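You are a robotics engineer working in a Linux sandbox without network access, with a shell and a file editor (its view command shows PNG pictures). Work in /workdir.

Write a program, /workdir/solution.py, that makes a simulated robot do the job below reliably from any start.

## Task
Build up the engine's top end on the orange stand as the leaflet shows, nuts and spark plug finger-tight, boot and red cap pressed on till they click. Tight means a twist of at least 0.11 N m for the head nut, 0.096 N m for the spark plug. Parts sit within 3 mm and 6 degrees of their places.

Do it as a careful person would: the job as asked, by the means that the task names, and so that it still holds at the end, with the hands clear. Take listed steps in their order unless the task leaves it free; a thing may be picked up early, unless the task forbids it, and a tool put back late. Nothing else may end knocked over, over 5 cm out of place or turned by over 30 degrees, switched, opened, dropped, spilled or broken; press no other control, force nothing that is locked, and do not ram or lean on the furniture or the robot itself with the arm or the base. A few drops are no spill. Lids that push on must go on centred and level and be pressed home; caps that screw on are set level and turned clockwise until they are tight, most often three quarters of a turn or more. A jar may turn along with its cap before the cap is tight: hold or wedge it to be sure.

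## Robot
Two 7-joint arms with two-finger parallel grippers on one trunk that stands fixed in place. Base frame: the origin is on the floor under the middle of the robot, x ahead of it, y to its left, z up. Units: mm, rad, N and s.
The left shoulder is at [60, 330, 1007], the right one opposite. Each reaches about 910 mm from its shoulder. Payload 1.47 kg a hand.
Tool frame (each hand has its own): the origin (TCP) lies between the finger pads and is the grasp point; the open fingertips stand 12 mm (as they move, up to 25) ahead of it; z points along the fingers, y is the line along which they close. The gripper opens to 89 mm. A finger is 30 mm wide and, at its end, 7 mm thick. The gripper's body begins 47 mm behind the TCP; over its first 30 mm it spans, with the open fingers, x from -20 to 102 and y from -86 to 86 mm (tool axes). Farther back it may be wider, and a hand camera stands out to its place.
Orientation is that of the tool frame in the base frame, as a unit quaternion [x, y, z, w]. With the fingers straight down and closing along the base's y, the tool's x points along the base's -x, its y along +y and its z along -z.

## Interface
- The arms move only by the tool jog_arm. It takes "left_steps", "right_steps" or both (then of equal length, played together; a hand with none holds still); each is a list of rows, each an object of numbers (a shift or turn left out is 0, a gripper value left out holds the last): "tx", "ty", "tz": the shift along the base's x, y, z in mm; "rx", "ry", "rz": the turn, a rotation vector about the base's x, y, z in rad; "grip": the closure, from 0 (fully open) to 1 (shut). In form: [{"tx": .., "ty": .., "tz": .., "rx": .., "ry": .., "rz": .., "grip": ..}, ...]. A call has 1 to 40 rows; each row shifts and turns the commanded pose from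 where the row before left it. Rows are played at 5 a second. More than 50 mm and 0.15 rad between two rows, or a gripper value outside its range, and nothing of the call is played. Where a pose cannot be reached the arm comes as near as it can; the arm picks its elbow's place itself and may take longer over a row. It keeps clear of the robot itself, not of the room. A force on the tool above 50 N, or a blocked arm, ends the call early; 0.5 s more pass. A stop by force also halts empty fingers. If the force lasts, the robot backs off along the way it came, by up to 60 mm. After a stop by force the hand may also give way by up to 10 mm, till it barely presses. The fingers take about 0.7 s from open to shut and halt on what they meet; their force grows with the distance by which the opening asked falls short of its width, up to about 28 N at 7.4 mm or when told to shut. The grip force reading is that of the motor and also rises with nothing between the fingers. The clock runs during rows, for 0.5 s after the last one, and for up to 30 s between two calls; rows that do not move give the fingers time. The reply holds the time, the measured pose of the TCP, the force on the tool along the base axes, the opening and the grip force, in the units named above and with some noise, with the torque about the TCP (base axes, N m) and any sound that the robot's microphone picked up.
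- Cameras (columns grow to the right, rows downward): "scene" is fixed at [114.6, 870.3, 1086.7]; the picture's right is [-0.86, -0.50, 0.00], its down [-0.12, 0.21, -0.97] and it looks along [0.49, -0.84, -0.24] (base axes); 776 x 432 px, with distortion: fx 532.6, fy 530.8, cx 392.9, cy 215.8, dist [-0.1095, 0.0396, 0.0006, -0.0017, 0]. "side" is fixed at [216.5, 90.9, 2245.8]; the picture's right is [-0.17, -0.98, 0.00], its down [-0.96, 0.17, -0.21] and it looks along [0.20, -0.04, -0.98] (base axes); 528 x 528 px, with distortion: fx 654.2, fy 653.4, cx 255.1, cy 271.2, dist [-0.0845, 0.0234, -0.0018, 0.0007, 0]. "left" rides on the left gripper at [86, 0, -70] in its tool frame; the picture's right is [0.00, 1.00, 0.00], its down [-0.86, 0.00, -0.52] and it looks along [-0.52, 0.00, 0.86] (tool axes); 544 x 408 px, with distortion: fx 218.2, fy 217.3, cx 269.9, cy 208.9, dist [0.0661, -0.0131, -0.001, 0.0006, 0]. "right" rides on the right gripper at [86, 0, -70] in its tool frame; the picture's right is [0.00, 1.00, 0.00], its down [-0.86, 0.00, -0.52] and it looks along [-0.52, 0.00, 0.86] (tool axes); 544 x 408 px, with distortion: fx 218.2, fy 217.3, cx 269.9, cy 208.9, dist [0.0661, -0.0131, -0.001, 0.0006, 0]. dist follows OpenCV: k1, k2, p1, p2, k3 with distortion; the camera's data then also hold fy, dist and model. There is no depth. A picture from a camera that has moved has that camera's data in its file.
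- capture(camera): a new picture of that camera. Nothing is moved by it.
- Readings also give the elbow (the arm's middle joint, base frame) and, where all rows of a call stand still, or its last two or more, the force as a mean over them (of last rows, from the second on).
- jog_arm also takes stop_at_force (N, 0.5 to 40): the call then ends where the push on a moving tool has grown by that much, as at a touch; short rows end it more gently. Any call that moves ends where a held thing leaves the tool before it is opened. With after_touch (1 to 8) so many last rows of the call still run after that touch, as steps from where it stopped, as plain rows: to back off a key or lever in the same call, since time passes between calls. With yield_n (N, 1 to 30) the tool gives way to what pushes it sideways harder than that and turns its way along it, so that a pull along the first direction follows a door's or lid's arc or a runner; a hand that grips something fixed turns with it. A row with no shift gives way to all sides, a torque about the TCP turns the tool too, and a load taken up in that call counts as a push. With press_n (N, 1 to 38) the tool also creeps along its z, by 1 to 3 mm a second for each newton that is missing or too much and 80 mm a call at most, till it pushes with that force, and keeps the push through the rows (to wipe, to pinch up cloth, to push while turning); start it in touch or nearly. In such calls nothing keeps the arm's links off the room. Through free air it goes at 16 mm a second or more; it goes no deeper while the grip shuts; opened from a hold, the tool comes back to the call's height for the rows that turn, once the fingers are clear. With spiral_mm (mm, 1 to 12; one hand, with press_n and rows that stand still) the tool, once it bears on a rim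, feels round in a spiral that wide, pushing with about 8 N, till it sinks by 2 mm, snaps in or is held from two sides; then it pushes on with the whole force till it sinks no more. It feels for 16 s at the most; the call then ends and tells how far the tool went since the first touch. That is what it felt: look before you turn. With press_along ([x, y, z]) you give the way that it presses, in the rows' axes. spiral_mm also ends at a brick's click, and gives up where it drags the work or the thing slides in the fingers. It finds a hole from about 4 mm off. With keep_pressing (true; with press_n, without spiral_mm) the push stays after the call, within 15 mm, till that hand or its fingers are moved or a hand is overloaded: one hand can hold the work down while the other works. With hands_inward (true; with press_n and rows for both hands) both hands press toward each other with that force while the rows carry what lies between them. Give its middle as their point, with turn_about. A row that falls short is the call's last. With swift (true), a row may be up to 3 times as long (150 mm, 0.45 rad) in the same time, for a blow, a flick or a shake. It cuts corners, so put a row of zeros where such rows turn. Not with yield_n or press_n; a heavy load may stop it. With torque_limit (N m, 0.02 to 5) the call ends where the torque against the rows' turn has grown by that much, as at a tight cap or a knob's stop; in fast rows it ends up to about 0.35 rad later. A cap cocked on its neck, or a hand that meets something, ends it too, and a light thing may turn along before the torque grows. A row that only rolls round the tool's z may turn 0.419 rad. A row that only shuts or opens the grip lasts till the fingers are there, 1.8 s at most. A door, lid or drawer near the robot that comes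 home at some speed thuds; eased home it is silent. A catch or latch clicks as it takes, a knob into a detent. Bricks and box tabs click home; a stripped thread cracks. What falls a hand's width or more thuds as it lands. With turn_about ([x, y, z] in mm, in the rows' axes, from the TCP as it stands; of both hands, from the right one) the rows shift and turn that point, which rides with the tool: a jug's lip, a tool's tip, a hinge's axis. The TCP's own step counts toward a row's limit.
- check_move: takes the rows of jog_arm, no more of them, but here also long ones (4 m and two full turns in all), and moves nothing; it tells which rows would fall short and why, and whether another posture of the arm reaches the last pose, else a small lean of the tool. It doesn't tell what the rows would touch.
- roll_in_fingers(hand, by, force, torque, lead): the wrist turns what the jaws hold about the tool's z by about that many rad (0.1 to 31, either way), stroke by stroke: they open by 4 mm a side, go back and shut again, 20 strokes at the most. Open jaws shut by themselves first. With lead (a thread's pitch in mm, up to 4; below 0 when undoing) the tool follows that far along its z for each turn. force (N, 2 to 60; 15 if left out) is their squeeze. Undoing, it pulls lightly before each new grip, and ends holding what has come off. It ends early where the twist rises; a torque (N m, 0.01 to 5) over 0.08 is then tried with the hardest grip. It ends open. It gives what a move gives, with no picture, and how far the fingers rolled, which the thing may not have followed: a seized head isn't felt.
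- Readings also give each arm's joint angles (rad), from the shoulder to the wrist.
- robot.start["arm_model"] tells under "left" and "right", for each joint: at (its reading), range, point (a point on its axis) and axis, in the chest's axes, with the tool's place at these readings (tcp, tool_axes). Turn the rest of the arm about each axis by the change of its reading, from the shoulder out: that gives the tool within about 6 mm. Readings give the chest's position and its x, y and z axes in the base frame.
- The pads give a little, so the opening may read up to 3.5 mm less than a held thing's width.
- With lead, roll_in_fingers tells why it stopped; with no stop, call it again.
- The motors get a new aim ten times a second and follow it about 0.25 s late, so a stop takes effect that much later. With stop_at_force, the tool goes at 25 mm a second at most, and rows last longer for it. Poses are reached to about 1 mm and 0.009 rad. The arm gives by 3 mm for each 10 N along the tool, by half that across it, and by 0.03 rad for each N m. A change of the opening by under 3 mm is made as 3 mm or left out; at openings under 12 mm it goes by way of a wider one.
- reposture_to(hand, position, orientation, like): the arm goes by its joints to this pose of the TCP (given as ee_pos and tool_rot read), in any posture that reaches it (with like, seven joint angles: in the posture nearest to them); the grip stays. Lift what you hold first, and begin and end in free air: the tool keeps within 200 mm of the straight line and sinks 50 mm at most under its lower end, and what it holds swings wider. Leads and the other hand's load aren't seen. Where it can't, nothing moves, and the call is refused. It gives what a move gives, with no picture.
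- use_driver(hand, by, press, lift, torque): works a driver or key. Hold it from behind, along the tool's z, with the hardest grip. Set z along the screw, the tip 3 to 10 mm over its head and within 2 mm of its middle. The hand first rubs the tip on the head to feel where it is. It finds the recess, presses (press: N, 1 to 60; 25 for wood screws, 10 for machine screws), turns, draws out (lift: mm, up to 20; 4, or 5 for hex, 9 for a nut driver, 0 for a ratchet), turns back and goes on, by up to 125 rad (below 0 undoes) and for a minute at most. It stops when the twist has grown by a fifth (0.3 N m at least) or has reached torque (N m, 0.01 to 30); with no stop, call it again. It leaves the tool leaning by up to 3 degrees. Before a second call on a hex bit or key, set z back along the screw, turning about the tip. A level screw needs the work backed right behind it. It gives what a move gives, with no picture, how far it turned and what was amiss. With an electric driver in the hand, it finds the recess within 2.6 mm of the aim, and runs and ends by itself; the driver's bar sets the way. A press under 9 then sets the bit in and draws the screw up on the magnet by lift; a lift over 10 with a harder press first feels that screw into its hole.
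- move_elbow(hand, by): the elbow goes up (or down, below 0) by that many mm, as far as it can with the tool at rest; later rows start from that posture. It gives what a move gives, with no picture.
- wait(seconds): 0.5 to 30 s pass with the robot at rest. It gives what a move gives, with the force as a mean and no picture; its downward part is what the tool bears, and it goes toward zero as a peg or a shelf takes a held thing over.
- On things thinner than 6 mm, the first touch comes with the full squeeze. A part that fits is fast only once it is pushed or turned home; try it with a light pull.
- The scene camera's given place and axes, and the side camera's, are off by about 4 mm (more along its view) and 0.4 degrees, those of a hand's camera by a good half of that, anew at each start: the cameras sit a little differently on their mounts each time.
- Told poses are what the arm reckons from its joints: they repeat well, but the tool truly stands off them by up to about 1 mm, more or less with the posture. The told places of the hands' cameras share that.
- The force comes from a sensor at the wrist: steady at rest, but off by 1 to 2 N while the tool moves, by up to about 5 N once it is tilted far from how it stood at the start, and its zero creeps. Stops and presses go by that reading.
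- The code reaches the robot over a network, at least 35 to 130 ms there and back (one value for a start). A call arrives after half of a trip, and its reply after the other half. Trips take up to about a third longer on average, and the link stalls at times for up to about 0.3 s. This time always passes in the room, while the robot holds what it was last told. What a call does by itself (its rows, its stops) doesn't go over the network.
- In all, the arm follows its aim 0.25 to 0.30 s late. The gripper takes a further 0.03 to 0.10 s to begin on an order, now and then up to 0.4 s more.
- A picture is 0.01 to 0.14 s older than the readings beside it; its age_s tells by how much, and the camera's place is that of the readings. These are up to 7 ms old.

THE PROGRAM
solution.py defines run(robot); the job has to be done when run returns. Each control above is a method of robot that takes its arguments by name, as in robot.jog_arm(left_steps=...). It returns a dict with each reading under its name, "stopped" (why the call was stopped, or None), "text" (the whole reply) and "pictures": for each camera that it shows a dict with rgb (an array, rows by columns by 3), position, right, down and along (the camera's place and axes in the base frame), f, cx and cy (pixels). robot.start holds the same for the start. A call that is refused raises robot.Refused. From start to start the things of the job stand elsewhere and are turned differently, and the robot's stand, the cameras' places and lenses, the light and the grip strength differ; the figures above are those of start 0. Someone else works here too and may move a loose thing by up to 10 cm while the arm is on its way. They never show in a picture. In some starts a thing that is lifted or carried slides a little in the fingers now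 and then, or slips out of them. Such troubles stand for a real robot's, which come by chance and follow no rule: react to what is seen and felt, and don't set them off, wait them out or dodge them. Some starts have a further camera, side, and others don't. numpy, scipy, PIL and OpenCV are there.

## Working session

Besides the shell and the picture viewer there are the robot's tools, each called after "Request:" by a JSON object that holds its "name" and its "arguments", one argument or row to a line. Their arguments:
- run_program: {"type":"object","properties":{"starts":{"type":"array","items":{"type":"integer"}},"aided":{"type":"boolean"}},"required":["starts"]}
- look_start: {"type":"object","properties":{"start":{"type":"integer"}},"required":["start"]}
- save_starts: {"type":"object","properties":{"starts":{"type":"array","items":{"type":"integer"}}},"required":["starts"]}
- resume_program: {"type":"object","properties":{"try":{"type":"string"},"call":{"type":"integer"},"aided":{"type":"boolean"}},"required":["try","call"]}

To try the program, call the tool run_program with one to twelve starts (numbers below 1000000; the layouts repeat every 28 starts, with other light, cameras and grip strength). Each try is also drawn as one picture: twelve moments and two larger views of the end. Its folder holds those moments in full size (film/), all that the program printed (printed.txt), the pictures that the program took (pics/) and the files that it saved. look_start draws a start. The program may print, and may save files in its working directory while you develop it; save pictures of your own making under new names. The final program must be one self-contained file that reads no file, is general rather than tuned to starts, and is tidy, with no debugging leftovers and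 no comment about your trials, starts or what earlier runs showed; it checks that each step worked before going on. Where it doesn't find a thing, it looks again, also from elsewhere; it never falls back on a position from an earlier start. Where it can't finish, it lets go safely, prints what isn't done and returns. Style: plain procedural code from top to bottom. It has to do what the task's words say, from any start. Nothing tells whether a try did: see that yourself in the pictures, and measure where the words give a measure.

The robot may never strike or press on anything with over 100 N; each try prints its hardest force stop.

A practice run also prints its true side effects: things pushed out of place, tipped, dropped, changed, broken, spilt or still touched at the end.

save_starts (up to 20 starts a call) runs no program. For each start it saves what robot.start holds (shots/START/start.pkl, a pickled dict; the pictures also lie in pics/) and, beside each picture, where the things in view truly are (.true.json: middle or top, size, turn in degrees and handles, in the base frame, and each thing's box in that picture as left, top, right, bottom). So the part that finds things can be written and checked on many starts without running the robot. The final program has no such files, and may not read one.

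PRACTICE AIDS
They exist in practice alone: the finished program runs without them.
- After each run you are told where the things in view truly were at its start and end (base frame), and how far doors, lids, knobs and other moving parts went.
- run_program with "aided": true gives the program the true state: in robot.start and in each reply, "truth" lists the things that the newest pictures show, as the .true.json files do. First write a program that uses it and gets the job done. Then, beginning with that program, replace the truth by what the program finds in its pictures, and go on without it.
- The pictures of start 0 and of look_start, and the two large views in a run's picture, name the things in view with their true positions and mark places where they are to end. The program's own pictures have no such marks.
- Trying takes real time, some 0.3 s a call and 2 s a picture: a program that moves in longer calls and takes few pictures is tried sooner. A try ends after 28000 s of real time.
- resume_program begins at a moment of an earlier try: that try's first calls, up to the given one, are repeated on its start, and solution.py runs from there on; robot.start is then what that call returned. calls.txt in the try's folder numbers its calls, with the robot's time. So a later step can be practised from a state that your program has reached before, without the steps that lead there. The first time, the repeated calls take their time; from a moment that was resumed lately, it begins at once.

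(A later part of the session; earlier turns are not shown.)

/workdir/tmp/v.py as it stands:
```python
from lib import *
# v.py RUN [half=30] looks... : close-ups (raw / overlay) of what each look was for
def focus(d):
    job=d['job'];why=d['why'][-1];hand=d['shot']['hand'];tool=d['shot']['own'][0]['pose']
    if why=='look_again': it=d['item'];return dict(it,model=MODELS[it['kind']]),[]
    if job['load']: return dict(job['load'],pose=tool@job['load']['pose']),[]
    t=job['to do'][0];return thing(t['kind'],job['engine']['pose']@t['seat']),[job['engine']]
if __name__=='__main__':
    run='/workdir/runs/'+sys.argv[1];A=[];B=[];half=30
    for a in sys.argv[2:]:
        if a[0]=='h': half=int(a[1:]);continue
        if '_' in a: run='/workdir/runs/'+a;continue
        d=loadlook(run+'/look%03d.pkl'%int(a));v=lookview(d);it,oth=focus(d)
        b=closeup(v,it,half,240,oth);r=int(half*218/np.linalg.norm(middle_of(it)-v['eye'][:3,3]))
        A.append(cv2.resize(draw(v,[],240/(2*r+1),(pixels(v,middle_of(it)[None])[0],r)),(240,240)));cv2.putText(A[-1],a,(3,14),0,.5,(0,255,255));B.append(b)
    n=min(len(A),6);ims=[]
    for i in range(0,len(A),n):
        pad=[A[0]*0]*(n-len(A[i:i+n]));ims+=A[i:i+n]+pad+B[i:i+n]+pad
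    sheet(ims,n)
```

```bash
cd /workdir; tmp/lg 023_start39 "STEP 3" "STEP 4"; tmp/lg 023_start39 "STEP 7"
```

```text
 STEP 3 base gasket t 201.9 real 266
#28 again base gasket 0.82 [638.7 421.5 756.] az6.1 tilt2.0 d [-0.1 1.3 -0.2] T[639. 421. 756.] y-174 t2
#29 again base gasket 0.83 [638.9 420.9 756.8] az6.1 tilt2.1 d [0.2 -0.6 0.9] T[639. 421. 756.] y-174 t2
 .213 l j7 [638.6 421. 768.2] ln2 tw-92 F [0.2, 0.1, 0.8] Mz 0.0 op 88.8 @7: FORCE
## the fingers didn't get hold of the base gasket; trying again
#30 again base gasket 0.64 [641.4 420.5 756.9] az7.3 tilt2.1 d [2.5 -0.3 0.] T[642. 421. 754.] y-174 t6
#31 again base gasket 0.84 [641.7 420.5 755.4] az6.4 tilt5.4 d [0.3 -0. -1.4] T[642. 421. 754.] y-174 t6
#32 again base gasket 0.89 [641.9 420.9 755.1] az6.2 tilt5.5 d [0.1 0.4 -0.4] T[642. 421. 754.] y-174 t6
#33 again base gasket 0.78 [641.6 421.5 753.9] az6.2 tilt5.4 d [-0.3 0.6 -1.1] T[642. 421. 754.] y-174 t6
 .233 l j7 [672.3 425.4 776.2] ln6 tw-93 F [-0.1, 0.3, 0.6] Mz 0.0 op 35.5 @7: FORCE
#34 load 0.75/0.75/0.75 d [-0.2 0.9 -1.7] a0.8 [662.8 90.5 917.5] T[663. 91. 917.] y-7 t1
 lower to 834.8 drop 48.7
 .249 l j13 [629.5 92.1 886.1] ln1 tw106 F [0.3, 0.6, 1.0] Mz 0.01 op 19.6 @13: FORCE
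 .250 l j1 [629.7 92. 886.1] ln1 tw106 F [0.2, 0.6, 0.9] Mz 0.01 op 19.6 @1: FORCE
 .261 l j3 [630.7 95.8 886.1] ln1 tw105 F [-0.1, -0.2, 1.7] Mz -0.01 op 20.0 went [0.8, 3.8, 0.1] | @3: SANK
 lowered True
#35 seen base gasket ['0.65/0.65', '0.64/0.68'] [-0.3 -1.3 3.7] az0.5 tilt3.2 T[660. 91. 821.] y-6 t6
 engine 0.55 0.70 [660.8 90.4 740.1] az-96.6 tilt0.0 raw [660.6 90.4 740.2] az-96.6 tilt0.1
#36 seen base gasket ['0.64/0.67', '0.62/0.68'] [-0.4 -1.6 4.2] az0.7 tilt4.9 T[660. 91. 821.] y-6 t6
#37 seen base gasket ['0.66/0.68', '0.64/0.69'] [-0.3 -1.6 4.2] az0.7 tilt5.4 T[660. 91. 821.] y-6 t6
## the base gasket isn't seen in its place; trying again
#38 again base gasket 0.68 [659.2 90.9 821.4] az-95.9 tilt5.6 d [-0.4 1.5 0.4] T[660. 91. 821.] y-6 t6
 .284 l j11 [657.7 87.7 863.3] ln6 tw-74 F [-0.5, 0.5, 0.6] Mz -0.02 op 88.8 @11: FORCE
#39 again base gasket 0.68 [659. 90.8 821.5] az-95.7 tilt5.1 d [-0.2 -0.1 0.1] T[660. 91. 821.] y-6 t6
## the arm fell short of its pose; trying again
 UNTANGLE
#40 again base gasket 0.59 [659.3 90.5 821.4] az-95.1 tilt5.3 d [0.3 -0.3 -0.1] T[660. 91. 821.] y-5 t6
#41 again base gasket 0.57 [659.5 90.2 821.4] az-95.0 tilt5.1 d [0.2 -0.3 0.] T[660. 91. 821.] y-5 t6
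 .313 l j6 [657.2 90.1 836.4] ln3 tw17 F [-0.7, 0.1, -0.3] Mz -0.05 op 88.8 @6: FORCE
## the fingers met something beside the base gasket; trying again
#42 again base gasket 0.63 [660.1 90.4 821.7] az-95.8 tilt4.9 d [0.6 0.2 0.3] T[660. 91. 821.] y-5 t6
#43 again base gasket 0.61 [660.1 90.4 821.9] az-96.0 tilt5.6 d [0.1 0. 0.2] T[660. 91. 821.] y-5 t6
#44 load 0.75/0.75/0.75 d [0.2 0.2 0.6] a2.0 [660.6 88.8 915.2] T[660. 90. 915.] y-6 t2
 lower to 824.9 drop 6.5
 .341 l j26 [661.8 83.7 829.] ln3 tw106 F [0.2, 0.5, 1.2] Mz 0.0 op 85.8 @26: FORCE
 .342 l j2 [661.6 83.8 829.4] ln2 tw106 F [0.0, 1.1, 0.5] Mz -0.01 op 85.8 @2: FORCE
 lowered True
#45 seen base gasket ['0.72/0.60', '0.52/0.65'] [-0.1 0.4 0.8] az0.3 tilt1.0 T[662. 90. 817.] y-6 t0
## fitted: base gasket
 STEP 4 barrel t 344.9 real 451
 STEP 7 head gasket t 481.4 real 622
#69 again head gasket 0.65 [756.2 -327. 750.9] az163.2 tilt12.1 d [-0. -0.1 1.4] T[757. -327. 751.] y163 t11
#70 again head gasket 0.60 [756.2 -327. 751.] az163.2 tilt12.0 d [-0. 0. 0.] T[757. -327. 751.] y163 t11
#71 load 0.57/0.57/0.51 d [0.2 0.1 1.] a1.2 [662.3 89.3 914.9] T[663. 89. 915.] y-96 t1
 lower to 889.0 drop 4.7
 .512 r j10 [641.7 91.6 892.8] ln7 tw-43 F [-0.4, -0.8, 0.2] Mz 0.02 op 85.8 @10: FORCE
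 .513 r j2 [641.7 91.6 892.8] ln7 tw-43 F [0.0, -0.5, 0.5] Mz 0.02 op 85.8 @2: FORCE
 lowered True
#72 seen head gasket ['0.71/0.87', '0.43/0.89'] [0.1 -0.4 -1.3] az0.2 tilt1.4 T[662. 90. 878.] y-96 t0
## fitted: head gasket
 STEP 8 head t 515.4 real 674
#73 again head 0.74 [709.3 -121.3 761.7] az-143.6 tilt0.1 d [-0.1 -0.3 0.9] T[710. -122. 762.] y-143 t0
#74 again head 0.62 [709.4 -121.5 761.7] az-143.6 tilt0.2 d [0.1 -0.2 0.] T[710. -122. 762.] y-143 t0
#75 load 0.58/0.58/0.59 d [-0.6 -0. 1.] a0.8 [660.9 90.9 926.3] T[662. 91. 927.] y-97 t1
 engine 0.00 0.00 [661.2 90.3 740.1] az-96.7 tilt0.0 raw [661.2 90.3 740.1] az-96.7 tilt0.0
## stopped: the engine's stand can't be found
## not done: head, washer, washer, washer, washer, nut, nut, nut, nut, plug, boot
 LAY_DOWN
```

```bash
cd /workdir; tmp/lg 023_start45 "STEP 7" | grep -v "plan head gasket None" | head -40; sed -n '/STEP 7/,$p' runs/023_start45/log.txt | grep -B9 "didn't get hold" | cut -c1-150 | grep -v "look \|again"| head -36
```

```text
 STEP 7 head gasket t 334.4 real 605
#42 again head gasket 0.64 [693.5 -354.6 753.9] az158.2 tilt9.2 d [-0. 0.5 0.4] T[695. -355. 755.] y158 t9
#43 again head gasket 0.62 [693.6 -354.5 753.9] az158.3 tilt9.0 d [0.2 0.1 -0.] T[695. -355. 755.] y158 t9
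 .354 r j15 [651.5 -0.3 946.3] ln1 tw-44 F [0.9, -0.3, -0.3] Mz 0.01 op 78.8 @13: the held thing left the tool
## the head gasket slipped out of the fingers; trying again
 search {'head gasket': 1}
 MAKE_ROOM
 SET_ASIDE
#54 again head gasket 0.66 [604.3 -135.5 750.3] az83.6 tilt0.0 d [0.5 -0.7 0.6] T[605. -135. 750.] y174 t180
#55 again head gasket 0.63 [605.2 -136.1 750.3] az83.5 tilt0.1 d [0.9 -0.5 0.] T[605. -135. 750.] y174 t180
#56 again head gasket 0.59 [605.1 -136.1 750.2] az83.6 tilt0.2 d [-0. -0.1 -0.1] T[605. -135. 750.] y174 t180
#57 again head gasket 0.64 [605.1 -135.4 750.3] az83.8 tilt0.0 d [-0. 0.7 0.] T[605. -135. 750.] y174 t180
#58 again head gasket 0.62 [605.3 -135.4 750.2] az83.8 tilt0.1 d [0.2 0.1 -0.1] T[605. -135. 750.] y174 t180
 .420 l j7 [604.8 -131.9 761.3] ln0 tw-56 F [-0.1, -0.3, 0.6] Mz 0.02 op 88.9 @7: FORCE
## the fingers didn't get hold of the head gasket; trying again
#59 again head gasket 0.48 [607.3 -136.9 750.3] az83.8 tilt0.0 d [2.1 -1.5 0.] T[608. -137. 750.] y174 t180
#60 again head gasket 0.61 [608.3 -137.5 750.3] az83.6 tilt0.1 d [1. -0.7 0.] T[608. -137. 750.] y174 t180
 .441 r j7 [606.4 -158.6 761.1] ln0 tw66 F [0.2, 0.2, 0.5] Mz 0.0 op 88.9 @7: FORCE
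## the fingers didn't get hold of the head gasket; trying again
#61 again head gasket 0.49 [610.7 -137.3 750.3] az83.8 tilt0.1 d [2.4 0.2 0.] T[612. -136. 750.] y174 t180
#62 again head gasket 0.61 [612. -137. 750.3] az83.6 tilt0.1 d [1.2 0.3 0.] T[612. -136. 750.] y174 t180
 .453 r j7 [610.4 -157.7 761.2] ln0 tw66 F [-0.1, 0.2, 0.5] Mz 0.02 op 88.9 @7: FORCE
## the fingers didn't get hold of the head gasket; trying again
#63 again head gasket 0.49 [614.3 -137.2 750.3] az83.6 tilt0.1 d [2.3 -0.2 -0.] T[615. -136. 750.] y174 t180
#64 again head gasket 0.57 [615.5 -136.7 750.2] az83.5 tilt0.1 d [1.1 0.5 -0.1] T[615. -136. 750.] y174 t180
 .468 r j7 [613.6 -157.2 761.3] ln0 tw66 F [-0.9, 0.3, 1.2] Mz 0.0 op 89.3 @7: FORCE
## the fingers didn't get hold of the head gasket; trying again
 search {}
 MAKE_ROOM
 SET_ASIDE
#85 again head gasket 0.65 [618.2 -135.9 750.3] az83.4 tilt0.0 d [0.5 -0.8 2.3] T[619. -136. 750.] y173 t180
#86 again head gasket 0.61 [619. -136.9 750.3] az83.4 tilt0.0 d [0.8 -1. 0.] T[619. -136. 750.] y173 t180
#87 again head gasket 0.63 [619.1 -136.8 750.] az83.4 tilt0.2 d [0.1 0.1 -0.2] T[619. -136. 750.] y173 t180
## the head gasket can't be taken as it lies; trying again
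 MAKE_ROOM
 SET_ASIDE
 SET_ASIDE
 LAY_DOWN
 .580 r j7 [565.2 -287.4 776.5] ln0 tw-5 F [0.2, 0.5, -0.1] Mz 0.02 op 14.8 @7: FORCE
 MAKE_ROOM
  plan head gasket left c5.2 [ 605.6 -132.3  762.9] op89 w86
  .416 l j1 [ 606.2 -132.6  785.3] ln0 tw-56 F [0.2, -0.4, 0.1] Mz -0.01 op 88.9 J [-0.6  1.3 -0.8] 
  .417 l j1 [ 606.3 -132.6  784.4] ln0 tw-56 F [0.0, -0.1, -0.1] Mz 0.0 op 88.9 J [-0.6  1.3 -0.8] 
  .418 l j1 [ 605.3 -132.5  785.6] ln0 tw-56 F [0.1, -0.1, -0.3] Mz 0.0 op 88.9 J [-0.6  1.3 -0.8] 
  .420 l j7 [ 604.8 -131.9  761.3] ln0 tw-56 F [-0.1, -0.3, 0.6] Mz 0.02 op 88.9 J [-0.6  1.2 -0.8] stopped in row 7 (left hand): FORCE
  .422 l j3 [ 606.1 -133.1  764.4] ln1 tw-56 F [-3.3, 2.8, 7.4] Mz 0.05 op 83.2 J [-0.6  1.2 -0.8] 
  .424 l j5 [ 605.2 -131.7  798.8] ln0 tw-56 F [0.2, -0.1, -0.4] Mz 0.0 op 88.9 J [-0.6  1.3 -0.8] 
--
  .437 r j10 [ 604.7 -157.6  786.3] ln0 tw67 F [0.0, 0.4, 0.2] Mz 0.03 op 88.9 J [-0.3  0.8 -0.9] 
  plan head gasket right c4.9 [ 606.  -158.4  762.9] op89 w86
  .438 r j1 [ 606.5 -158.   784.4] ln0 tw66 F [0.1, 0.5, 0.1] Mz 0.02 op 88.9 J [-0.3  0.8 -0.9] 
  .438 r j1 [ 605.8 -158.7  785.9] ln0 tw66 F [-0.2, 0.3, 0.5] Mz 0.02 op 88.9 J [-0.3  0.8 -0.9] 
  .441 r j7 [ 606.4 -158.6  761.1] ln0 tw66 F [0.2, 0.2, 0.5] Mz 0.0 op 88.9 J [-0.3  0.8 -0.9] stopped in row 7 (right hand): FORCE
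  .442 r j3 [ 607.4 -158.   764.3] ln0 tw66 F [-4.4, -1.1, 10.9] Mz 0.0 op 83.2 J [-0.4  0.8 -0.9] 
  .445 r j5 [ 605.8 -159.   798.4] ln0 tw66 F [-0.1, 0.4, -0.2] Mz 0.02 op 88.9 J [-0.3  0.8 -1. ] 
--
  .448 r j1 [ 608.6 -158.1  822.4] ln0 tw66 F [0.0, 0.3, 0.0] Mz 0.02 op 88.9 J [-0.3  0.9 -1. ] 
  .450 r j9 [ 608.3 -157.9  786.4] ln0 tw66 F [0.0, 0.3, 0.0] Mz 0.02 op 88.9 J [-0.3  0.8 -0.9] 
  plan head gasket right c4.9 [ 609.7 -157.9  762.8] op89 w86
  .451 r j1 [ 609.7 -158.   785.6] ln0 tw66 F [0.0, 0.3, -0.1] Mz 0.02 op 88.9 J [-0.3  0.8 -0.9] 
  .453 r j7 [ 610.4 -157.7  761.2] ln0 tw66 F [-0.1, 0.2, 0.5] Mz 0.02 op 88.9 J [-0.4  0.8 -0.9] stopped in row 7 (right hand): FORCE
  .455 r j3 [ 611.2 -157.3  764.2] ln1 tw66 F [-2.3, 0.1, 7.9] Mz -0.01 op 82.8 J [-0.4  0.8 -0.9] 
  .457 r j5 [ 609.9 -158.   798.4] ln1 tw66 F [-0.1, 0.4, -0.1] Mz 0.02 op 88.9 J [-0.3  0.8 -1. ] 
--
  plan head gasket right c4.9 [ 613.1 -157.6  762.8] op89 w86
  .464 r j1 [ 612.7 -156.9  785.9] ln0 tw66 F [0.0, 0.2, -0.2] Mz 0.02 op 88.9 J [-0.3  0.8 -0.9] 
  .464 r j1 [ 613.  -158.2  783.8] ln0 tw66 F [0.1, 0.4, 0.0] Mz 0.02 op 88.9 J [-0.3  0.8 -0.9] 
  .465 r j1 [ 613.2 -157.3  785.5] ln0 tw66 F [0.2, 0.5, 0.2] Mz 0.03 op 88.9 J [-0.3  0.8 -1. ] 
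  .468 r j7 [ 613.6 -157.2  761.3] ln0 tw66 F [-0.9, 0.3, 1.2] Mz 0.0 op 89.3 J [-0.3  0.8 -0.9] stopped in row 7 (right hand): FORCE
  .470 r j3 [ 615.2 -156.8  764.8] ln0 tw66 F [-1.5, -0.6, 8.7] Mz 0.02 op 82.4 J [-0.3  0.8 -0.9] 
  .472 r j5 [ 613.4 -157.5  798.2] ln1 tw66 F [0.0, -0.3, 0.0] Mz 0.0 op 88.9 J [-0.3  0.8 -1. ] 
```

```bash
cd /workdir; tmp/lg 023_start31 "STEP 13" | grep -v "stroke \[5\|plan .* None" | cut -c1-150 | head -90
```

```text
 STEP 13 nut t 691.6 real 1271
#78 again nut 0.52 [545.5 46.3 746.2] az-144.3 tilt90.0 d [0.3 0.2 -0.8] T[544. 46. 746.] y-56 t90
#79 again nut 0.45 [542.5 44.6 753.4] az-15.8 tilt0.0 d [-3.1 -1.7 7.2] T[544. 46. 746.] y-56 t90
 .708 l j19 [542.5 44.3 819.7] ln0 tw-105 F [0.2, -0.2, 0.1] Mz -0.02 op 0.0 @1: the held thing left the tool
## the nut slipped out of the fingers; trying again
#80 again nut 0.90 [515.9 -121.8 755.2] az-88.8 tilt90.0 d [0.4 0. -0.5] T[515. -122. 755.] y2 t90
#81 again nut 0.63 [515.9 -121.5 755.2] az-88.2 tilt90.0 d [-0.1 0.2 -0.] T[515. -122. 755.] y2 t90
 .721 l j19 [531.9 -85.2 840.8] ln12 tw-38 F [-0.2, -0.1, -0.4] Mz -0.01 op 0.0 @5: the held thing left the tool
## the nut slipped out of the fingers; trying again
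 MAKE_ROOM
 SET_ASIDE
 .737 r j1 [549.5 -346. 776.3] ln15 tw-0 F [-1.2, 0.9, 1.7] Mz -0.02 op 0.0 @1: the held thing left the tool
## the fingers didn't get hold of the nut; trying again
 MAKE_ROOM
 SET_ASIDE
 LAY_DOWN
 .762 r j7 [522. -303.2 775.1] ln0 tw-93 F [0.2, 0.2, 0.2] Mz 0.03 op 14.9 @7: FORCE
#87 again nut 0.87 [521.6 -301.6 755.2] az89.7 tilt90.0 d [0.6 0.4 0.] T[522. -301. 755.] y180 t90
#88 again nut 0.87 [521.5 -301.3 755.2] az89.9 tilt90.0 d [-0.1 0.3 0.] T[522. -301. 755.] y180 t90
#89 load 0.59/0.59/0.16 d [-0.1 -0.1 -0.] a0.7 [634.2 117.7 928.3] T[635. 118. 929.] y48 t0
 lower to 920.9 drop 0.0
 .786 r j4 [614.9 111.4 920.2] ln89 tw-21 F [-2.3, 1.9, 0.9] Mz -0.33 op 14.9 @4: FORCE
 lowered True
 SCREW_DOWN
 UNTANGLE
 .869 l j13 [634. 117.7 933.1] ln0 tw56 F [0.5, 0.4, -0.2] Mz -0.13 op 13.2 @5: the torque grew by the amount asked
 stroke [1.3 19.]
## fitted: nut
 STEP 14 nut t 872.1 real 1651
 MAKE_ROOM
 SET_ASIDE
 LAY_DOWN
 .894 r j7 [570.3 -109.8 776.6] ln0 tw66 F [-0.2, 0.4, 0.4] Mz 0.02 op 14.9 @7: FORCE
#93 again nut 0.92 [570.7 -111.4 755.2] az-89.7 tilt90.0 d [-0.3 0.6 -0.] T[570. -111. 755.] y0 t90
#94 again nut 0.84 [570.7 -111. 755.2] az-89.7 tilt90.0 d [-0.1 0.4 0.] T[570. -111. 755.] y0 t90
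#95 load 0.67/0.65/0.16 d [-0.3 -0.1 -0.2] a0.3 [683.5 42.3 930.2] T[683. 42. 929.] y153 t1
 lower to 920.4 drop 0.0
 .923 r j4 [675.1 24.1 921.] ln90 tw34 F [-3.3, 3.1, 1.8] Mz -0.67 op 14.9 @4: FORCE
 lowered True
 SCREW_DOWN
 .996 l j13 [683.4 41.7 933.8] ln0 tw107 F [1.2, -0.2, 0.1] Mz -0.1 op 13.2 @3: the torque grew by the amount asked
 stroke [0.7 20.]
## fitted: nut
 STEP 15 nut t 1000.9 real 1948
 search {'nut': 2}
#107 again nut 0.68 [556.1 -345. 761.4] az0.0 tilt3.3 d [5.3 0.1 13.1] T[548. -346. 746.] y-91 t90
#108 again nut 0.47 [554.5 -346.1 758.6] az8.4 tilt5.4 d [-1.6 -1.1 -2.8] T[548. -346. 746.] y-91 t90
#109 again nut 0.68 [546.5 -346.1 746.2] az-179.7 tilt90.0 d [-8.1 -0. -12.5] T[548. -346. 746.] y-91 t90
## the nut can't be taken as it lies; trying again
 MAKE_ROOM
 SET_ASIDE
 LAY_DOWN
 .1069 r j7 [522.2 -296.4 776.8] ln0 tw86 F [0.1, 0.2, 0.3] Mz 0.02 op 27.5 @7: FORCE
#112 again nut 0.89 [522.5 -301.3 755.2] az-0.8 tilt90.0 d [1.5 0.7 -0.] T[523. -301. 755.] y90 t90
#113 again nut 0.83 [522.7 -301.6 755.2] az-0.4 tilt90.0 d [0.2 -0.4 -0.] T[523. -301. 755.] y90 t90
#114 load 0.58/0.58/0.15 d [-0.2 -0.1 -0.1] a0.3 [620.7 56.1 928.4] T[621. 56. 928.] y132 t1
 lower to 921.0 drop 0.0
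 .1094 r j4 [604.2 44.2 921.2] ln90 tw-1 F [-2.5, 2.0, 1.5] Mz -0.51 op 14.9 @4: FORCE
 lowered True
 SCREW_DOWN
 .1167 l j13 [621.2 55. 933.2] ln0 tw77 F [-0.3, -0.5, 0.3] Mz -0.18 op 13.2 @4: the torque grew by the amount asked
 stroke [0.9 20.]
## fitted: nut
 STEP 16 nut t 1170.9 real 2306
 MAKE_ROOM
 SET_ASIDE
## the nut can't be taken as it lies; trying again
 MAKE_ROOM
 SET_ASIDE
#117 again nut 0.73 [559.7 35.6 746.2] az-131.9 tilt90.0 d [-1.2 0.3 -0.] T[559. 35. 746.] y-42 t90
 MAKE_ROOM
 SET_ASIDE
 search {}
 MAKE_ROOM
 SET_ASIDE
 search {}
 MAKE_ROOM
 SET_ASIDE
 search {}
 MAKE_ROOM
 SET_ASIDE
 search {}
 search {}
 MAKE_ROOM
 SET_ASIDE
 search {}
 MAKE_ROOM
 SET_ASIDE
 search {}
 MAKE_ROOM
```

```bash
cd /workdir; tmp/lg 023_start50 "STEP 7" "STEP 8" | grep -v "stroke \[5\|plan .* None" | cut -c1-150;  tmp/lg 023_start50 "STEP 9" | grep -v "stroke \[5\|plan .* None\|lowered True\|lower to\|FORCE\|fitted\|MAKE_ROOM\|SCREW\|torque" | cut -c1-120 | sed 's/ d \[[^]]*\]//' | head -120
```

```text
 STEP 7 head gasket t 332.3 real 440
#55 again head gasket 0.74 [683.2 -196.8 754.2] az1.5 tilt6.9 d [0.5 -0.1 0.9] T[683. -197. 755.] y-88 t7
#56 again head gasket 0.63 [683.2 -196.9 754.2] az1.4 tilt6.9 d [-0. -0.1 0.1] T[683. -197. 755.] y-88 t7
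#57 load 0.56/0.56/0.61 d [0.8 -0.2 -0.6] a0.7 [696.2 187.7 916.5] T[696. 188. 916.] y8 t0
 engine 0.00 0.00 [695.8 187.5 740.5] az-82.2 tilt0.0 raw [695.8 187.5 740.5] az-82.2 tilt0.0
#59 load 0.54/0.54/0.52 d [-2. 0.6 2.4] a0.6 [695.7 188.1 918.1] T[695. 188. 917.] y8 t0
 engine 0.00 0.00 [695.8 187.5 740.5] az-82.2 tilt0.0 raw [695.8 187.5 740.5] az-82.2 tilt0.0
 lower to 891.7 drop 7.1
 .376 r j10 [671.6 185. 897.6] ln30 tw-33 F [-0.2, 0.2, 0.3] Mz 0.0 op 86.1 @10: FORCE
 .377 r j3 [671.4 184.9 897.6] ln30 tw-33 F [0.2, 0.2, 0.4] Mz 0.01 op 86.1 @3: FORCE
 .379 r j3 [671.3 184.9 897.6] ln30 tw-33 F [0.2, 0.1, 0.4] Mz 0.02 op 86.1 @3: FORCE
 .387 r j3 [669.4 181.8 896.6] ln30 tw-33 F [1.2, 2.2, 1.7] Mz -0.1 op 86.1 went [-1.9, -3.2, -1.0] | @3: SANK
 lowered True
 engine 0.43 0.52 [695.1 187.1 740.5] az-82.4 tilt0.0 raw [695.1 187.2 740.7] az-82.4 tilt0.0
#60 seen head gasket ['0.69/0.89', '0.66/0.92'] [1.6 -1.3 4.7] az0.3 tilt0.7 T[694. 185. 886.] y8 t0
 engine 0.23 0.38 [695.1 187.1 740.5] az-82.4 tilt0.0 raw [695.3 187.6 740.8] az-82.6 tilt0.0
#61 seen head gasket ['0.54/0.89', '0.47/0.92'] [1.5 -1.3 4.3] az0.2 tilt1.3 T[694. 185. 886.] y8 t0
 engine 0.22 0.42 [695.1 187.1 740.5] az-82.4 tilt0.0 raw [695.4 187.1 740.6] az-82.9 tilt0.1
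#62 seen head gasket ['0.41/0.89', '0.43/0.93'] [1.2 -0.8 7.7] az0.1 tilt1.0 T[694. 185. 886.] y8 t0
## the head gasket isn't seen in its place; trying again
#63 again head gasket 0.64 [693.1 185.4 884.7] az-82.5 tilt1.2 d [-1.4 -0.5 -1.6] T[694. 185. 886.] y8 t0
#64 again head gasket 0.62 [692.7 185.1 883.9] az-82.3 tilt0.6 d [-0.4 -0.3 -0.8] T[694. 185. 886.] y8 t0
#65 load 0.60/0.60/0.49 d [1.1 0.2 -2.] a1.0 [696.3 186.9 918.8] T[696. 187. 918.] y8 t1
 lower to 885.2 drop 7.5
 .424 l j10 [695.1 188.2 891.1] ln1 tw19 F [0.3, -0.1, 0.7] Mz -0.02 op 86.1 @10: FORCE
 .425 l j3 [695. 188.2 891.1] ln1 tw19 F [0.0, 0.1, 0.7] Mz -0.01 op 86.1 @3: FORCE
 .426 l j3 [695. 188.2 891.1] ln1 tw19 F [0.2, -0.2, 0.7] Mz -0.02 op 86.1 @3: FORCE
 .444 l j3 [692.9 187. 891.5] ln1 tw19 F [2.1, 1.2, 6.0] Mz 0.06 op 86.1 went [-2.1, -1.2, 0.4]
 lowered False
#66 load 0.60/0.60/0.52 d [-0.2 0.1 0.4] a0.4 [696.3 187.7 916.6] T[696. 188. 916.] y7 t0
 lower to 885.5 drop 7.2
 .450 l j10 [695. 187.3 891.2] ln1 tw20 F [0.1, -0.4, 0.5] Mz -0.01 op 86.1 @10: FORCE
 .452 l j3 [695. 187.4 891.2] ln1 tw20 F [0.0, -0.3, 0.6] Mz -0.01 op 86.1 @3: FORCE
 .453 l j3 [694.9 187.4 891.2] ln1 tw20 F [-0.1, -0.1, 0.6] Mz -0.01 op 86.1 @3: FORCE
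 .470 l j3 [695.2 185.9 891.2] ln0 tw20 F [-4.5, 3.1, 9.1] Mz -0.38 op 86.1 went [0.1, -1.5, -0.3]
 lowered False
#67 load 0.61/0.61/0.52 d [0.6 -0.4 -0.3] a0.2 [696. 188.1 916.8] T[696. 188. 917.] y7 t0
 lower to 885.2 drop 7.5
 .479 l j10 [695.4 187.7 891.3] ln1 tw20 F [-0.3, 0.0, 0.7] Mz 0.0 op 86.1 @10: FORCE
 .480 l j3 [695.4 187.7 891.3] ln1 tw20 F [0.2, -0.2, 0.5] Mz -0.02 op 86.1 @3: FORCE
 .482 l j3 [695.3 187.7 891.3] ln1 tw20 F [0.1, -0.1, 0.6] Mz -0.02 op 86.1 @3: FORCE
 .499 l j3 [694.3 188.3 891.2] ln1 tw20 F [2.1, -4.9, 3.1] Mz -0.09 op 86.1 went [-1.1, 0.9, 0.1]
 lowered False
## the head gasket doesn't go into its place; trying again
 LAY_DOWN
 .508 l j7 [499.4 364.5 764.5] ln15 tw116 F [0.1, 0.1, 0.1] Mz -0.02 op 86.1 @7: FORCE
#68 again head gasket 0.58 [501.5 364.7 756.3] az31.7 tilt15.6 d [1.7 -0.3 -0.] T[501. 365. 756.] y119 t17
#69 again head gasket 0.58 [501.7 364.5 756.3] az31.7 tilt15.7 d [0.2 -0.2 0.] T[501. 365. 756.] y119 t17
#70 load 0.51/0.51/0.43 d [0.4 0.7 0.6] a1.7 [695.6 187.5 916.8] T[696. 187. 917.] y-83 t1
 lower to 887.7 drop 6.0
 .534 l j10 [694.1 196.6 892.4] ln2 tw-71 F [-0.2, 0.0, 0.5] Mz -0.03 op 86.1 @10: FORCE
 .536 l j2 [694. 196.6 892.4] ln2 tw-71 F [0.2, 0.1, 0.5] Mz -0.02 op 86.1 @2: FORCE
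 lowered True
 engine 0.55 0.49 [694.9 187.7 740.5] az-83.1 tilt0.0 raw [695. 187.7 740.5] az-83.1 tilt0.0
#71 seen head gasket ['0.65/0.87', '0.43/0.90'] [-0.8 -0.5 -1.] az-0.9 tilt1.4 T[695. 188. 878.] y-83 t0
## fitted: head gasket
 STEP 8 head t 537.8 real 1312
 STEP 9 washer t 586.1 real 1503
#76 again washer 0.92 [607.2 -113.5 758.5] az-6.2 tilt0.0 T[607. -113. 758.] y-92 t0
#77 again washer 0.85 [607.2 -113.6 758.5] az-5.0 tilt0.0 T[607. -113. 758.] y-92 t0
#78 load 0.79/0.78/0.77 a0.0 [667.2 152.5 916.2] T[667. 152. 916.] y40 t1
 .608 l j2 [668.2 143.3 929.2] ln1 tw114 F [0.0, -0.1, -0.1] Mz -0.01 op 16.8 
#79 seen washer ['0.84/0.63', '0.39/0.91'] [0.5 1. -0.3] az-0.0 tilt0.4 T[668. 151. 894.] y36 t0
 STEP 10 washer t 610.1 real 1533
#80 again washer 0.89 [608.6 -52.3 758.5] az-1.1 tilt0.0 T[609. -53. 758.] y-92 t0
#81 again washer 0.84 [609.1 -52.7 758.5] az-4.6 tilt0.0 T[609. -53. 758.] y-92 t0
#82 load 0.78/0.80/0.71 a0.6 [723.2 223. 918.3] T[723. 222. 918.] y-65 t1
 .632 l j2 [721.9 233.4 929.6] ln1 tw105 F [-0.2, 0.2, -0.1] Mz -0.01 op 16.8 
#83 seen washer ['0.91/0.76', '0.46/0.87'] [0.4 0.1 0.4] az-0.1 tilt0.4 T[723. 223. 894.] y-68 t0
 STEP 11 washer t 633.7 real 1565
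#84 again washer 0.89 [610.6 7.3 758.5] az1.4 tilt0.0 T[611. 7. 758.] y-92 t0
#85 again washer 0.84 [610.7 7. 758.5] az4.0 tilt0.0 T[611. 7. 758.] y-92 t0
#86 load 0.54/0.58/0.41 a0.2 [730.7 159.9 917.4] T[731. 161. 916.] y107 t1
 .657 l j2 [731.6 151.8 929.6] ln7 tw-68 F [-0.2, -0.3, -0.7] Mz -0.02 op 16.8 
#87 seen washer ['0.91/0.82', '0.71/0.90'] [-0.6 0.4 1.3] az-0.0 tilt0.6 T[732. 160. 894.] y105 t0
 STEP 12 washer t 659.2 real 1600
#88 again washer 0.90 [604.6 -173.4 757.1] az-2.1 tilt3.8 T[605. -173. 758.] y-92 t0
#89 again washer 0.86 [605.3 -173.4 758.5] az1.7 tilt0.0 T[605. -173. 758.] y-92 t0
#90 again washer 0.93 [604.9 -173.5 758.5] az1.1 tilt0.0 T[605. -173. 758.] y-92 t0
#91 again washer 0.91 [605.1 -173.5 758.5] az1.2 tilt0.0 T[605. -173. 758.] y-92 t0
#92 again washer 0.88 [605.5 -173.6 758.5] az4.3 tilt0.0 T[605. -173. 758.] y-92 t0
#93 again washer 0.93 [605. -173.5 758.5] az7.3 tilt0.0 T[605. -173. 758.] y-92 t0
## the washer can't be made out; trying again
#94 again washer 0.91 [604.7 -173.6 758.5] az-1.8 tilt0.0 T[605. -173. 758.] y-92 t0
#95 again washer 0.89 [605.3 -173.3 758.5] az1.6 tilt0.0 T[605. -173. 758.] y-92 t0
#96 again washer 0.89 [605. -173.3 758.5] az-5.3 tilt0.0 T[605. -173. 758.] y-92 t0
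#97 again washer 0.91 [605. -173.5 758.5] az-8.8 tilt0.0 T[605. -173. 758.] y-92 t0
#98 again washer 0.93 [605.5 -173.6 758.5] az5.5 tilt0.0 T[605. -173. 758.] y-92 t0
#99 again washer 0.93 [604.8 -173.3 758.5] az1.4 tilt0.0 T[605. -173. 758.] y-92 t0
## the washer can't be made out; trying again
#100 again washer 0.91 [605.2 -173.4 758.5] az2.3 tilt0.0 T[605. -173. 758.] y-92 t0
#101 again washer 0.93 [604.9 -173.8 758.5] az1.1 tilt0.0 T[605. -173. 758.] y-92 t0
## the washer can't be taken as it lies; trying again
 SET_ASIDE
 LAY_DOWN
#104 again washer 0.84 [519.1 -208.7 750.5] az-5.6 tilt0.0 T[519. -209. 750.] y-155 t0
#105 again washer 0.81 [519. -208.8 750.5] az-1.8 tilt0.0 T[519. -209. 750.] y-155 t0
#106 load 0.68/0.69/0.34 a0.1 [659.5 214.4 916.4] T[660. 215. 915.] y154 t0
 .756 l j3 [658.5 223.4 929.2] ln0 tw-73 F [0.0, 0.0, -0.2] Mz -0.03 op 16.5 
#107 seen washer ['0.80/0.66', '0.50/0.88'] [-0.6 0.1 0.5] az0.1 tilt0.2 T[660. 215. 894.] y154 t0
 STEP 13 nut t 758.3 real 1708
#108 again nut 0.75 [490.9 -102.2 754.] az-3.0 tilt87.0 T[534. -49. 756.] y-23 t90
#109 again nut 0.67 [490.6 -102.6 754.1] az-2.1 tilt88.1 T[534. -49. 756.] y-23 t90
#110 load 0.50/0.52/0.13 a0.1 [666.5 150.4 929.7] T[523. 127. 746.] y-86 t90
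 UNTANGLE
 stroke [0.7 16.]
 STEP 14 nut t 877.1 real 2019
#112 again nut 0.91 [570.3 -10.7 756.] az125.0 tilt90.0 T[571. -11. 755.] y-144 t90
#113 again nut 0.86 [569.9 -10.1 756.] az125.2 tilt90.0 T[571. -11. 755.] y-144 t90
 SHORT right hand would fall short: row 4, 5, 6, 7 (row 4: joint 1 at its end (1 is at the shoulder); short by 26.0 mm a
 SHORT right hand would fall short: row 6, 7 (row 6: joint 1 at its end (1 is at the shoulder); short by 50.0 mm and 0.2
 SHORT right hand would fall short: row 6, 7 (row 6: joint 1 at its end (1 is at the shoulder); short by 30.0 mm and 0.1
 UNTANGLE
#114 load 0.37/0.37/0.12 a2.5 [724.2 223.6 929.4] T[725. 223. 927.] y96 t1
 engine 0.39 0.11 [695.3 187. 740.5] az-82.8 tilt0.0 raw [695.3 186.9 740.5] az-82.8 tilt0.0
 stroke [1.4 18.]
 STEP 15 nut t 994.0 real 2340
#116 again nut 0.67 [523.3 126.5 745.7] az-175.6 tilt80.1 T[523. 127. 746.] y-86 t90
#117 again nut 0.53 [518.5 126.2 754.3] az4.8 tilt0.0 T[523. 127. 746.] y-86 t90
#118 again nut 0.73 [522.9 127. 742.6] az5.2 tilt73.9 T[523. 127. 746.] y-86 t90
## the nut can't be taken as it lies; trying again
 SET_ASIDE
 LAY_DOWN
#121 again nut 0.74 [570.9 -142.9 756.] az-148.6 tilt90.0 T[571. -142. 755.] y-58 t90
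#122 again nut 0.75 [570.4 -142.2 756.] az-147.5 tilt90.0 T[571. -142. 755.] y-58 t90
#123 again nut 0.49 [570.4 -142.2 756.] az-147.0 tilt90.0 T[571. -142. 755.] y-58 t90
#124 load 0.52/0.47/0.17 a0.1 [730.4 159.2 930.3] T[731. 160. 929.] y157 t1
 stroke [1.5 22.]
 STEP 16 nut t 1154.2 real 2732
 SET_ASIDE
#126 again nut 0.55 [524.1 127. 747.] az5.1 tilt90.0 T[523. 127. 746.] y-86 t90
#127 again nut 0.76 [522.6 126.9 747.] az-175.2 tilt90.0 T[523. 127. 746.] y-86 t90
#128 again nut 0.47 [522.9 126.8 747.] az-175.3 tilt86.6 T[523. 127. 746.] y-86 t90
#129 again nut 0.50 [518.4 126.3 754.3] az3.8 tilt0.0 T[523. 127. 746.] y-86 t90
#130 again nut 0.62 [522.7 127.2 742.3] az3.6 tilt78.2 T[523. 127. 746.] y-86 t90
## the nut can't be taken as it lies; trying again
 SET_ASIDE
 search {}
 SET_ASIDE
 search {}
 SET_ASIDE
 search {}
#161 again nut 0.67 [523.4 126.7 746.4] az-175.1 tilt80.9 T[523. 127. 746.] y-86 t90
#162 again nut 0.54 [518.3 125.9 754.3] az1.3 tilt0.0 T[523. 127. 746.] y-86 t90
#163 again nut 0.58 [523.6 127.2 744.2] az2.8 tilt74.6 T[523. 127. 746.] y-86 t90
#164 again nut 0.75 [522.5 126.9 747.] az-175.7 tilt90.0 T[523. 127. 746.] y-86 t90
#165 again nut 0.51 [522.8 127.1 747.1] az-175.4 tilt90.0 T[523. 127. 746.] y-86 t90
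#166 again nut 0.51 [518.6 126.3 754.3] az6.1 tilt0.0 T[523. 127. 746.] y-86 t90
## the nut can't be made out; trying again
 search {}
#177 again nut 0.38 [523.4 127.4 747.] az-173.3 tilt90.0 T[523. 127. 746.] y-86 t90
#178 again nut 0.52 [518.3 125.8 754.3] az1.2 tilt0.0 T[523. 127. 746.] y-86 t90
#179 again nut 0.57 [523.3 127.2 743.7] az3.0 tilt74.5 T[523. 127. 746.] y-86 t90
#180 again nut 0.66 [522.4 126.3 747.] az-173.1 tilt90.0 T[523. 127. 746.] y-86 t90
#181 again nut 0.58 [522.9 127. 747.] az-175.0 tilt90.0 T[523. 127. 746.] y-86 t90
#182 again nut 0.49 [518.2 126. 754.3] az2.1 tilt0.0 T[523. 127. 746.] y-86 t90
## the nut can't be made out; trying again
#183 again nut 0.44 [522.1 128. 747.] az-177.8 tilt90.0 T[523. 127. 746.] y-86 t90
#184 again nut 0.42 [522.8 127.1 747.] az-175.2 tilt90.0 T[523. 127. 746.] y-86 t90
#185 again nut 0.50 [518.6 126.3 754.3] az3.5 tilt0.0 T[523. 127. 746.] y-86 t90
#186 again nut 0.62 [519.3 126.8 741.2] az-175.1 tilt95.2 T[523. 127. 746.] y-86 t90
## the nut can't be taken as it lies; trying again
 SET_ASIDE
#187 again nut 0.90 [523.3 127. 745.9] az-175.6 tilt80.3 T[523. 127. 746.] y-86 t90
#188 again nut 0.63 [523.3 126.7 745.9] az-176.6 tilt81.4 T[523. 127. 746.] y-86 t90
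#189 again nut 0.52 [518.3 126.4 754.3] az1.7 tilt0.0 T[523. 127. 746.] y-86 t90
#190 again nut 0.57 [523.4 127.1 743.8] az3.2 tilt74.1 T[523. 127. 746.] y-86 t90
#191 again nut 0.77 [520.2 126.7 743.7] az-175.5 tilt92.4 T[523. 127. 746.] y-86 t90
#192 again nut 0.48 [522.3 126.8 747.] az-178.5 tilt90.0 T[523. 127. 746.] y-86 t90
#193 again nut 0.54 [518.3 126.2 754.3] az-7.7 tilt0.0 T[523. 127. 746.] y-86 t90
#194 load 0.51/0.50/0.05 a8.4 [660.2 216.8 927.5] T[656. 218. 921.] y82 t90
#195 load 0.41/0.39/0.10 a0.2 [659.6 215.1 928.9] T[656. 216. 922.] y79 t82
 .1525 l j3 [652.1 204.2 934.5] ln8 tw4 F [-1.9, 0.8, 5.6] Mz -0.01 op 13.5 went [-4.7, -11.5, -3.4]
 .1528 l j7 [652.5 203.1 975.5] ln8 tw4 F [-0.3, -0.4, -0.6] Mz 0.0 op 22.1 heard: thud
 stroke None
#197 seen nut ['0.31/1.00', '0.30/1.00'] [0.2 -0.1 0.1] az0.0 tilt0.9 T[723. 223. 908.] y75 t0
## the nut doesn't take the thread; trying again
```

```bash
cd /workdir/tmp; OMP_NUM_THREADS=1 python v.py 023_start50 h28 116 117 128 129 023_start31 79 108
```

```text
(no output)
```

View /workdir/tmp/a.png

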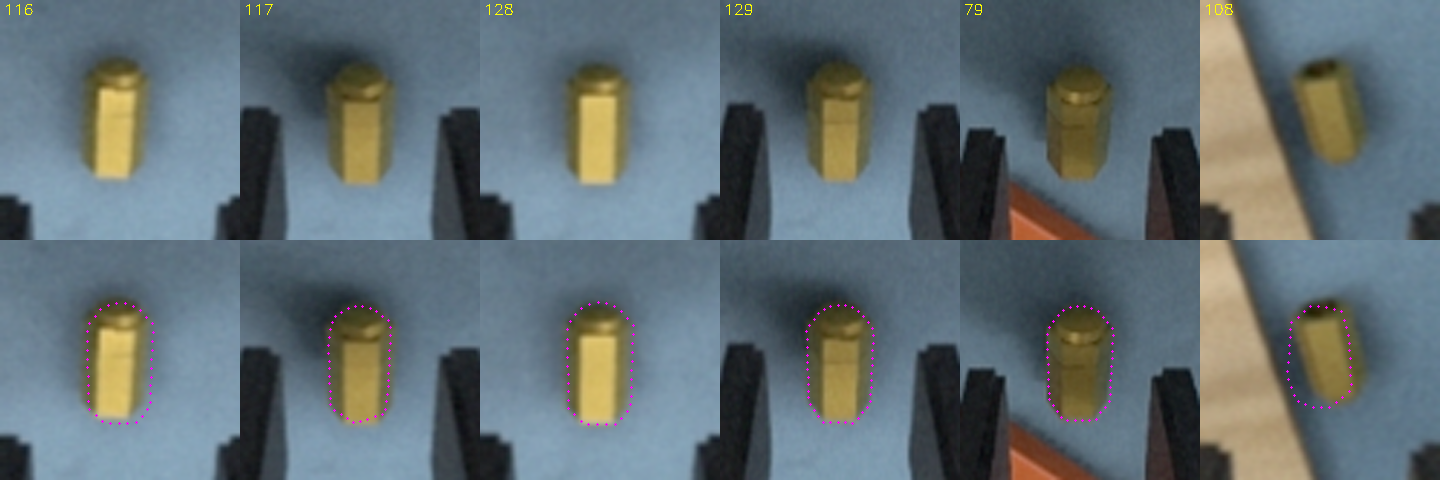

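```bash
cd /workdir; tmp/lg 023_start53 "STEP 13" | grep -v "stroke \[5\|plan .* None\|fitted\|MAKE_ROOM\|SCREW\|torque" | cut -c1-130 | sed 's/ d \[[^]]*\]//' | head -64; tmp/lg 023_start31 "STEP 1 " "STEP 7" | grep -B12 "##.*again" | cut -c1-150| grep -v "plan .* None" | head -50
```

```text
 STEP 13 nut t 492.5 real 711
#80 again nut 0.76 [493.9 50. 746.8] az68.5 tilt90.0 T[494. 50. 746.] y157 t90
#81 again nut 0.64 [493.7 50.1 746.8] az66.0 tilt90.0 T[494. 50. 746.] y157 t90
#82 load 0.63/0.63/0.17 a0.3 [599.8 51. 929.4] T[600. 51. 930.] y119 t1
 lower to 920.7 drop 0.2
 .513 r j4 [582.3 40. 919.8] ln90 tw-6 F [0.7, -1.8, 0.4] Mz 0.2 op 14.7 
 lowered True
 UNTANGLE
 stroke [0.9 21.]
 STEP 14 nut t 599.4 real 1011
#84 again nut 0.81 [637.3 -270.9 755.8] az65.9 tilt90.0 T[636. -274. 755.] y-25 t90
#85 again nut 0.86 [636.2 -273.8 755.9] az-114.8 tilt90.0 T[636. -274. 755.] y-25 t90
#86 again nut 0.91 [635.7 -274.5 755.8] az-114.2 tilt90.0 T[636. -274. 755.] y-25 t90
#87 again nut 0.90 [635.9 -273.7 754.7] az-114.4 tilt91.6 T[636. -274. 755.] y-25 t90
#88 load 0.57/0.57/0.15 a0.5 [677.9 93.5 929.1] T[678. 93. 929.] y166 t2
 engine 0.55 0.06 [638.4 72.1 740.3] az-105.8 tilt0.0 raw [638.4 72.1 740.4] az-105.8 tilt0.0
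 lower to 923.5 drop 0.0
 .636 r j4 [672.1 73.4 922.4] ln84 tw41 F [0.9, -1.2, -1.6] Mz -0.02 op 14.7 @4: FORCE
 lowered True
 stroke [1.5 20.]
 STEP 15 nut t 717.1 real 1345
#90 again nut 0.74 [615.4 -327.6 755.8] az31.7 tilt90.0 T[613. -330. 755.] y-58 t90
#91 again nut 0.60 [616.1 -327.4 755.8] az31.1 tilt90.0 T[613. -330. 755.] y-58 t90
#92 load 0.32/0.32/0.17 a0.6 [661.4 32.9 929.] T[662. 33. 925.] y-40 t179
 lower to 921.0 drop 0.0
 .738 r j4 [647.4 19.9 928.8] ln89 tw13 F [-1.2, -2.5, -1.3] Mz 0.15 op 14.7 @4: FORCE
 .739 r j3 [647.3 19.7 928.7] ln90 tw13 F [-1.6, -2.7, -1.2] Mz 0.14 op 14.7 @3: FORCE
 .740 r j3 [647.3 19.2 929.2] ln89 tw13 F [-1.0, -2.4, -0.8] Mz 0.16 op 14.7 @3: FORCE
 .757 r j3 [647.7 17. 928.5] ln90 tw12 F [-0.6, -2.6, 2.4] Mz 0.13 op 14.7 went [0.8, -2.5, -0.2]
 lowered False
#93 load 0.40/0.39/0.20 a0.5 [661.2 32.5 929.9] T[661. 33. 926.] y-39 t179
 lower to 921.2 drop 0.1
 .762 r j4 [647.1 19.2 928.9] ln89 tw14 F [-1.8, -3.0, -1.1] Mz 0.14 op 14.7 @4: FORCE
 .764 r j3 [647.2 19.4 929.] ln89 tw14 F [-1.7, -2.8, -1.1] Mz 0.13 op 14.7 @3: FORCE
 .765 r j3 [647.2 19.4 929.] ln89 tw14 F [-1.0, -2.5, -0.9] Mz 0.15 op 14.7 @3: FORCE
 .782 r j3 [647.5 16.1 928.6] ln89 tw13 F [-0.7, -2.0, 1.9] Mz 0.12 op 14.7 went [0.5, -3.1, -0.1]
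 lowered False
#94 load 0.32/0.31/0.13 a0.6 [660.5 32.6 929.1] T[661. 33. 926.] y-39 t180
 lower to 921.5 drop 0.1
 .787 r j4 [648. 19.6 928.9] ln89 tw14 F [-1.5, -2.6, -1.7] Mz 0.15 op 14.7 @4: FORCE
 .788 r j3 [648.2 19.1 929.1] ln88 tw13 F [-1.0, -2.5, -0.7] Mz 0.16 op 14.7 @3: FORCE
 .789 r j3 [648. 19.4 929.] ln89 tw13 F [-1.4, -2.7, -1.0] Mz 0.16 op 14.7 @3: FORCE
 .806 r j3 [649. 16.6 928.7] ln89 tw13 F [-0.4, -2.4, 1.9] Mz 0.14 op 14.7 went [0.6, -2.9, -0.1]
 lowered False
## the nut doesn't go into its place; trying again
 LAY_DOWN
 .812 r j19 [579.7 -217.6 811.] ln6 tw-37 F [0.0, 0.4, 0.0] Mz 0.0 op 0.0 @17: the held thing left the tool
## the nut slipped out of the fingers; trying again
 SET_ASIDE
 .822 r j6 [533.4 -193.6 785.8] ln0 tw-102 F [0.4, 0.2, 0.6] Mz 0.01 op 41.3 @5: FORCE
 .823 r j3 [533.2 -193.9 785.8] ln0 tw-101 F [-0.1, 0.4, 0.4] Mz 0.01 op 41.3 @3: FORCE
## the fingers met something beside the nut; trying again
#97 again nut 0.75 [533.3 -190.6 755.3] az-176.0 tilt90.2 T[566. -189. 755.] y33 t90
## the nut can't be taken as it lies; trying again
 SET_ASIDE
 .851 r j6 [533.5 -188.3 785.7] ln0 tw-103 F [-0.2, 0.2, 0.7] Mz 0.01 op 41.3 @5: FORCE
 .852 r j3 [533.7 -188.7 785.7] ln0 tw-103 F [-0.4, -0.9, 2.9] Mz -0.03 op 41.3 @2: FORCE
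## the fingers met something beside the nut; trying again
#100 again nut 0.83 [533.1 -190.5 755.3] az-175.9 tilt91.3 T[566. -189. 755.] y33 t90
## the nut can't be taken as it lies; trying again
 search {'nut': 1}
 SET_ASIDE
 SET_ASIDE
 LAY_DOWN
 .176 l j25 [637.7 128. 860.4] ln0 tw96 F [-0.4, 0.4, 0.6] Mz 0.01 op 11.9 @23: FORCE
 .177 l j5 [637.5 128. 860.4] ln0 tw96 F [0.7, -0.1, 0.5] Mz 0.01 op 11.9 @3: FORCE
 .178 l j5 [637.3 128.1 860.5] ln0 tw96 F [0.1, 0.3, 0.3] Mz 0.0 op 11.9 @2: FORCE
 .196 l j3 [636.5 128.3 860.8] ln1 tw96 F [-0.4, 1.8, 6.0] Mz -0.05 op 11.9 went [-1.1, 0.2, 0.1]
 lowered False
#22 load 0.60/0.55/0.44 d [0.1 0.1 0.1] a0.4 [635.7 118.1 922.7] T[636. 119. 923.] y130 t1
 lower to 833.9 drop 8.0
 .205 l j25 [637.1 128.8 860.8] ln1 tw97 F [-0.1, -0.2, 0.3] Mz -0.01 op 11.9 @22: FORCE
 .206 l j5 [637.1 128.8 860.8] ln1 tw97 F [-0.5, 0.1, 0.3] Mz -0.01 op 11.9 @2: FORCE
 .207 l j5 [637.1 128.7 860.8] ln1 tw97 F [-0.3, 0.2, 0.5] Mz 0.0 op 11.9 @2: FORCE
 .225 l j3 [635.1 128.6 860.4] ln1 tw99 F [-0.6, 1.9, 5.7] Mz -0.02 op 11.9 went [-2.1, 0.0, -0.2]
 lowered False
## the dowel doesn't go into its place; trying again
--
 .294 l j15 [674.8 47.1 885.3] ln0 tw-2 F [0.2, 0.0, 0.7] Mz 0.0 op 11.9 @15: FORCE
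 .295 l j1 [674.8 47.2 885.3] ln0 tw-2 F [0.0, 0.1, 0.8] Mz 0.0 op 11.9 @1: FORCE
 .301 l j3 [674.8 47.4 885.2] ln0 tw-2 F [-0.2, -0.3, 0.7] Mz 0.01 op 11.9 went [0.1, 0.2, 0.0] | @3: SANK
 lowered True
#31 seen dowel ['0.82/0.66', '0.85/0.73'] [0. 0. 0.] az0.0 tilt0.0 T[683. 43. 816.] y46 t0
## fitted: dowel
 STEP 3 base gasket t 303.3 real 459
#32 again base gasket 0.87 [591.6 500.6 748.2] az168.8 tilt9.2 d [-0.1 0.3 -0.] T[592. 500. 748.] y78 t9
#33 again base gasket 0.86 [591.5 500.6 748.2] az168.8 tilt9.1 d [-0.1 -0.1 -0.] T[592. 500. 748.] y78 t9
#34 again base gasket 0.83 [591.5 500.4 748.2] az168.8 tilt9.1 d [-0. -0.2 0.] T[592. 500. 748.] y78 t9
 .317 l j7 [609.4 498.2 760.4] ln9 tw-28 F [-0.6, -0.4, 1.3] Mz 0.03 op 88.8 @7: FORCE
 .319 l j3 [610.2 501.3 762.1] ln8 tw-29 F [0.0, 0.5, 0.9] Mz -0.01 op 81.3 @3: the held thing left the tool
## the fingers didn't get hold of the base gasket; trying again
```

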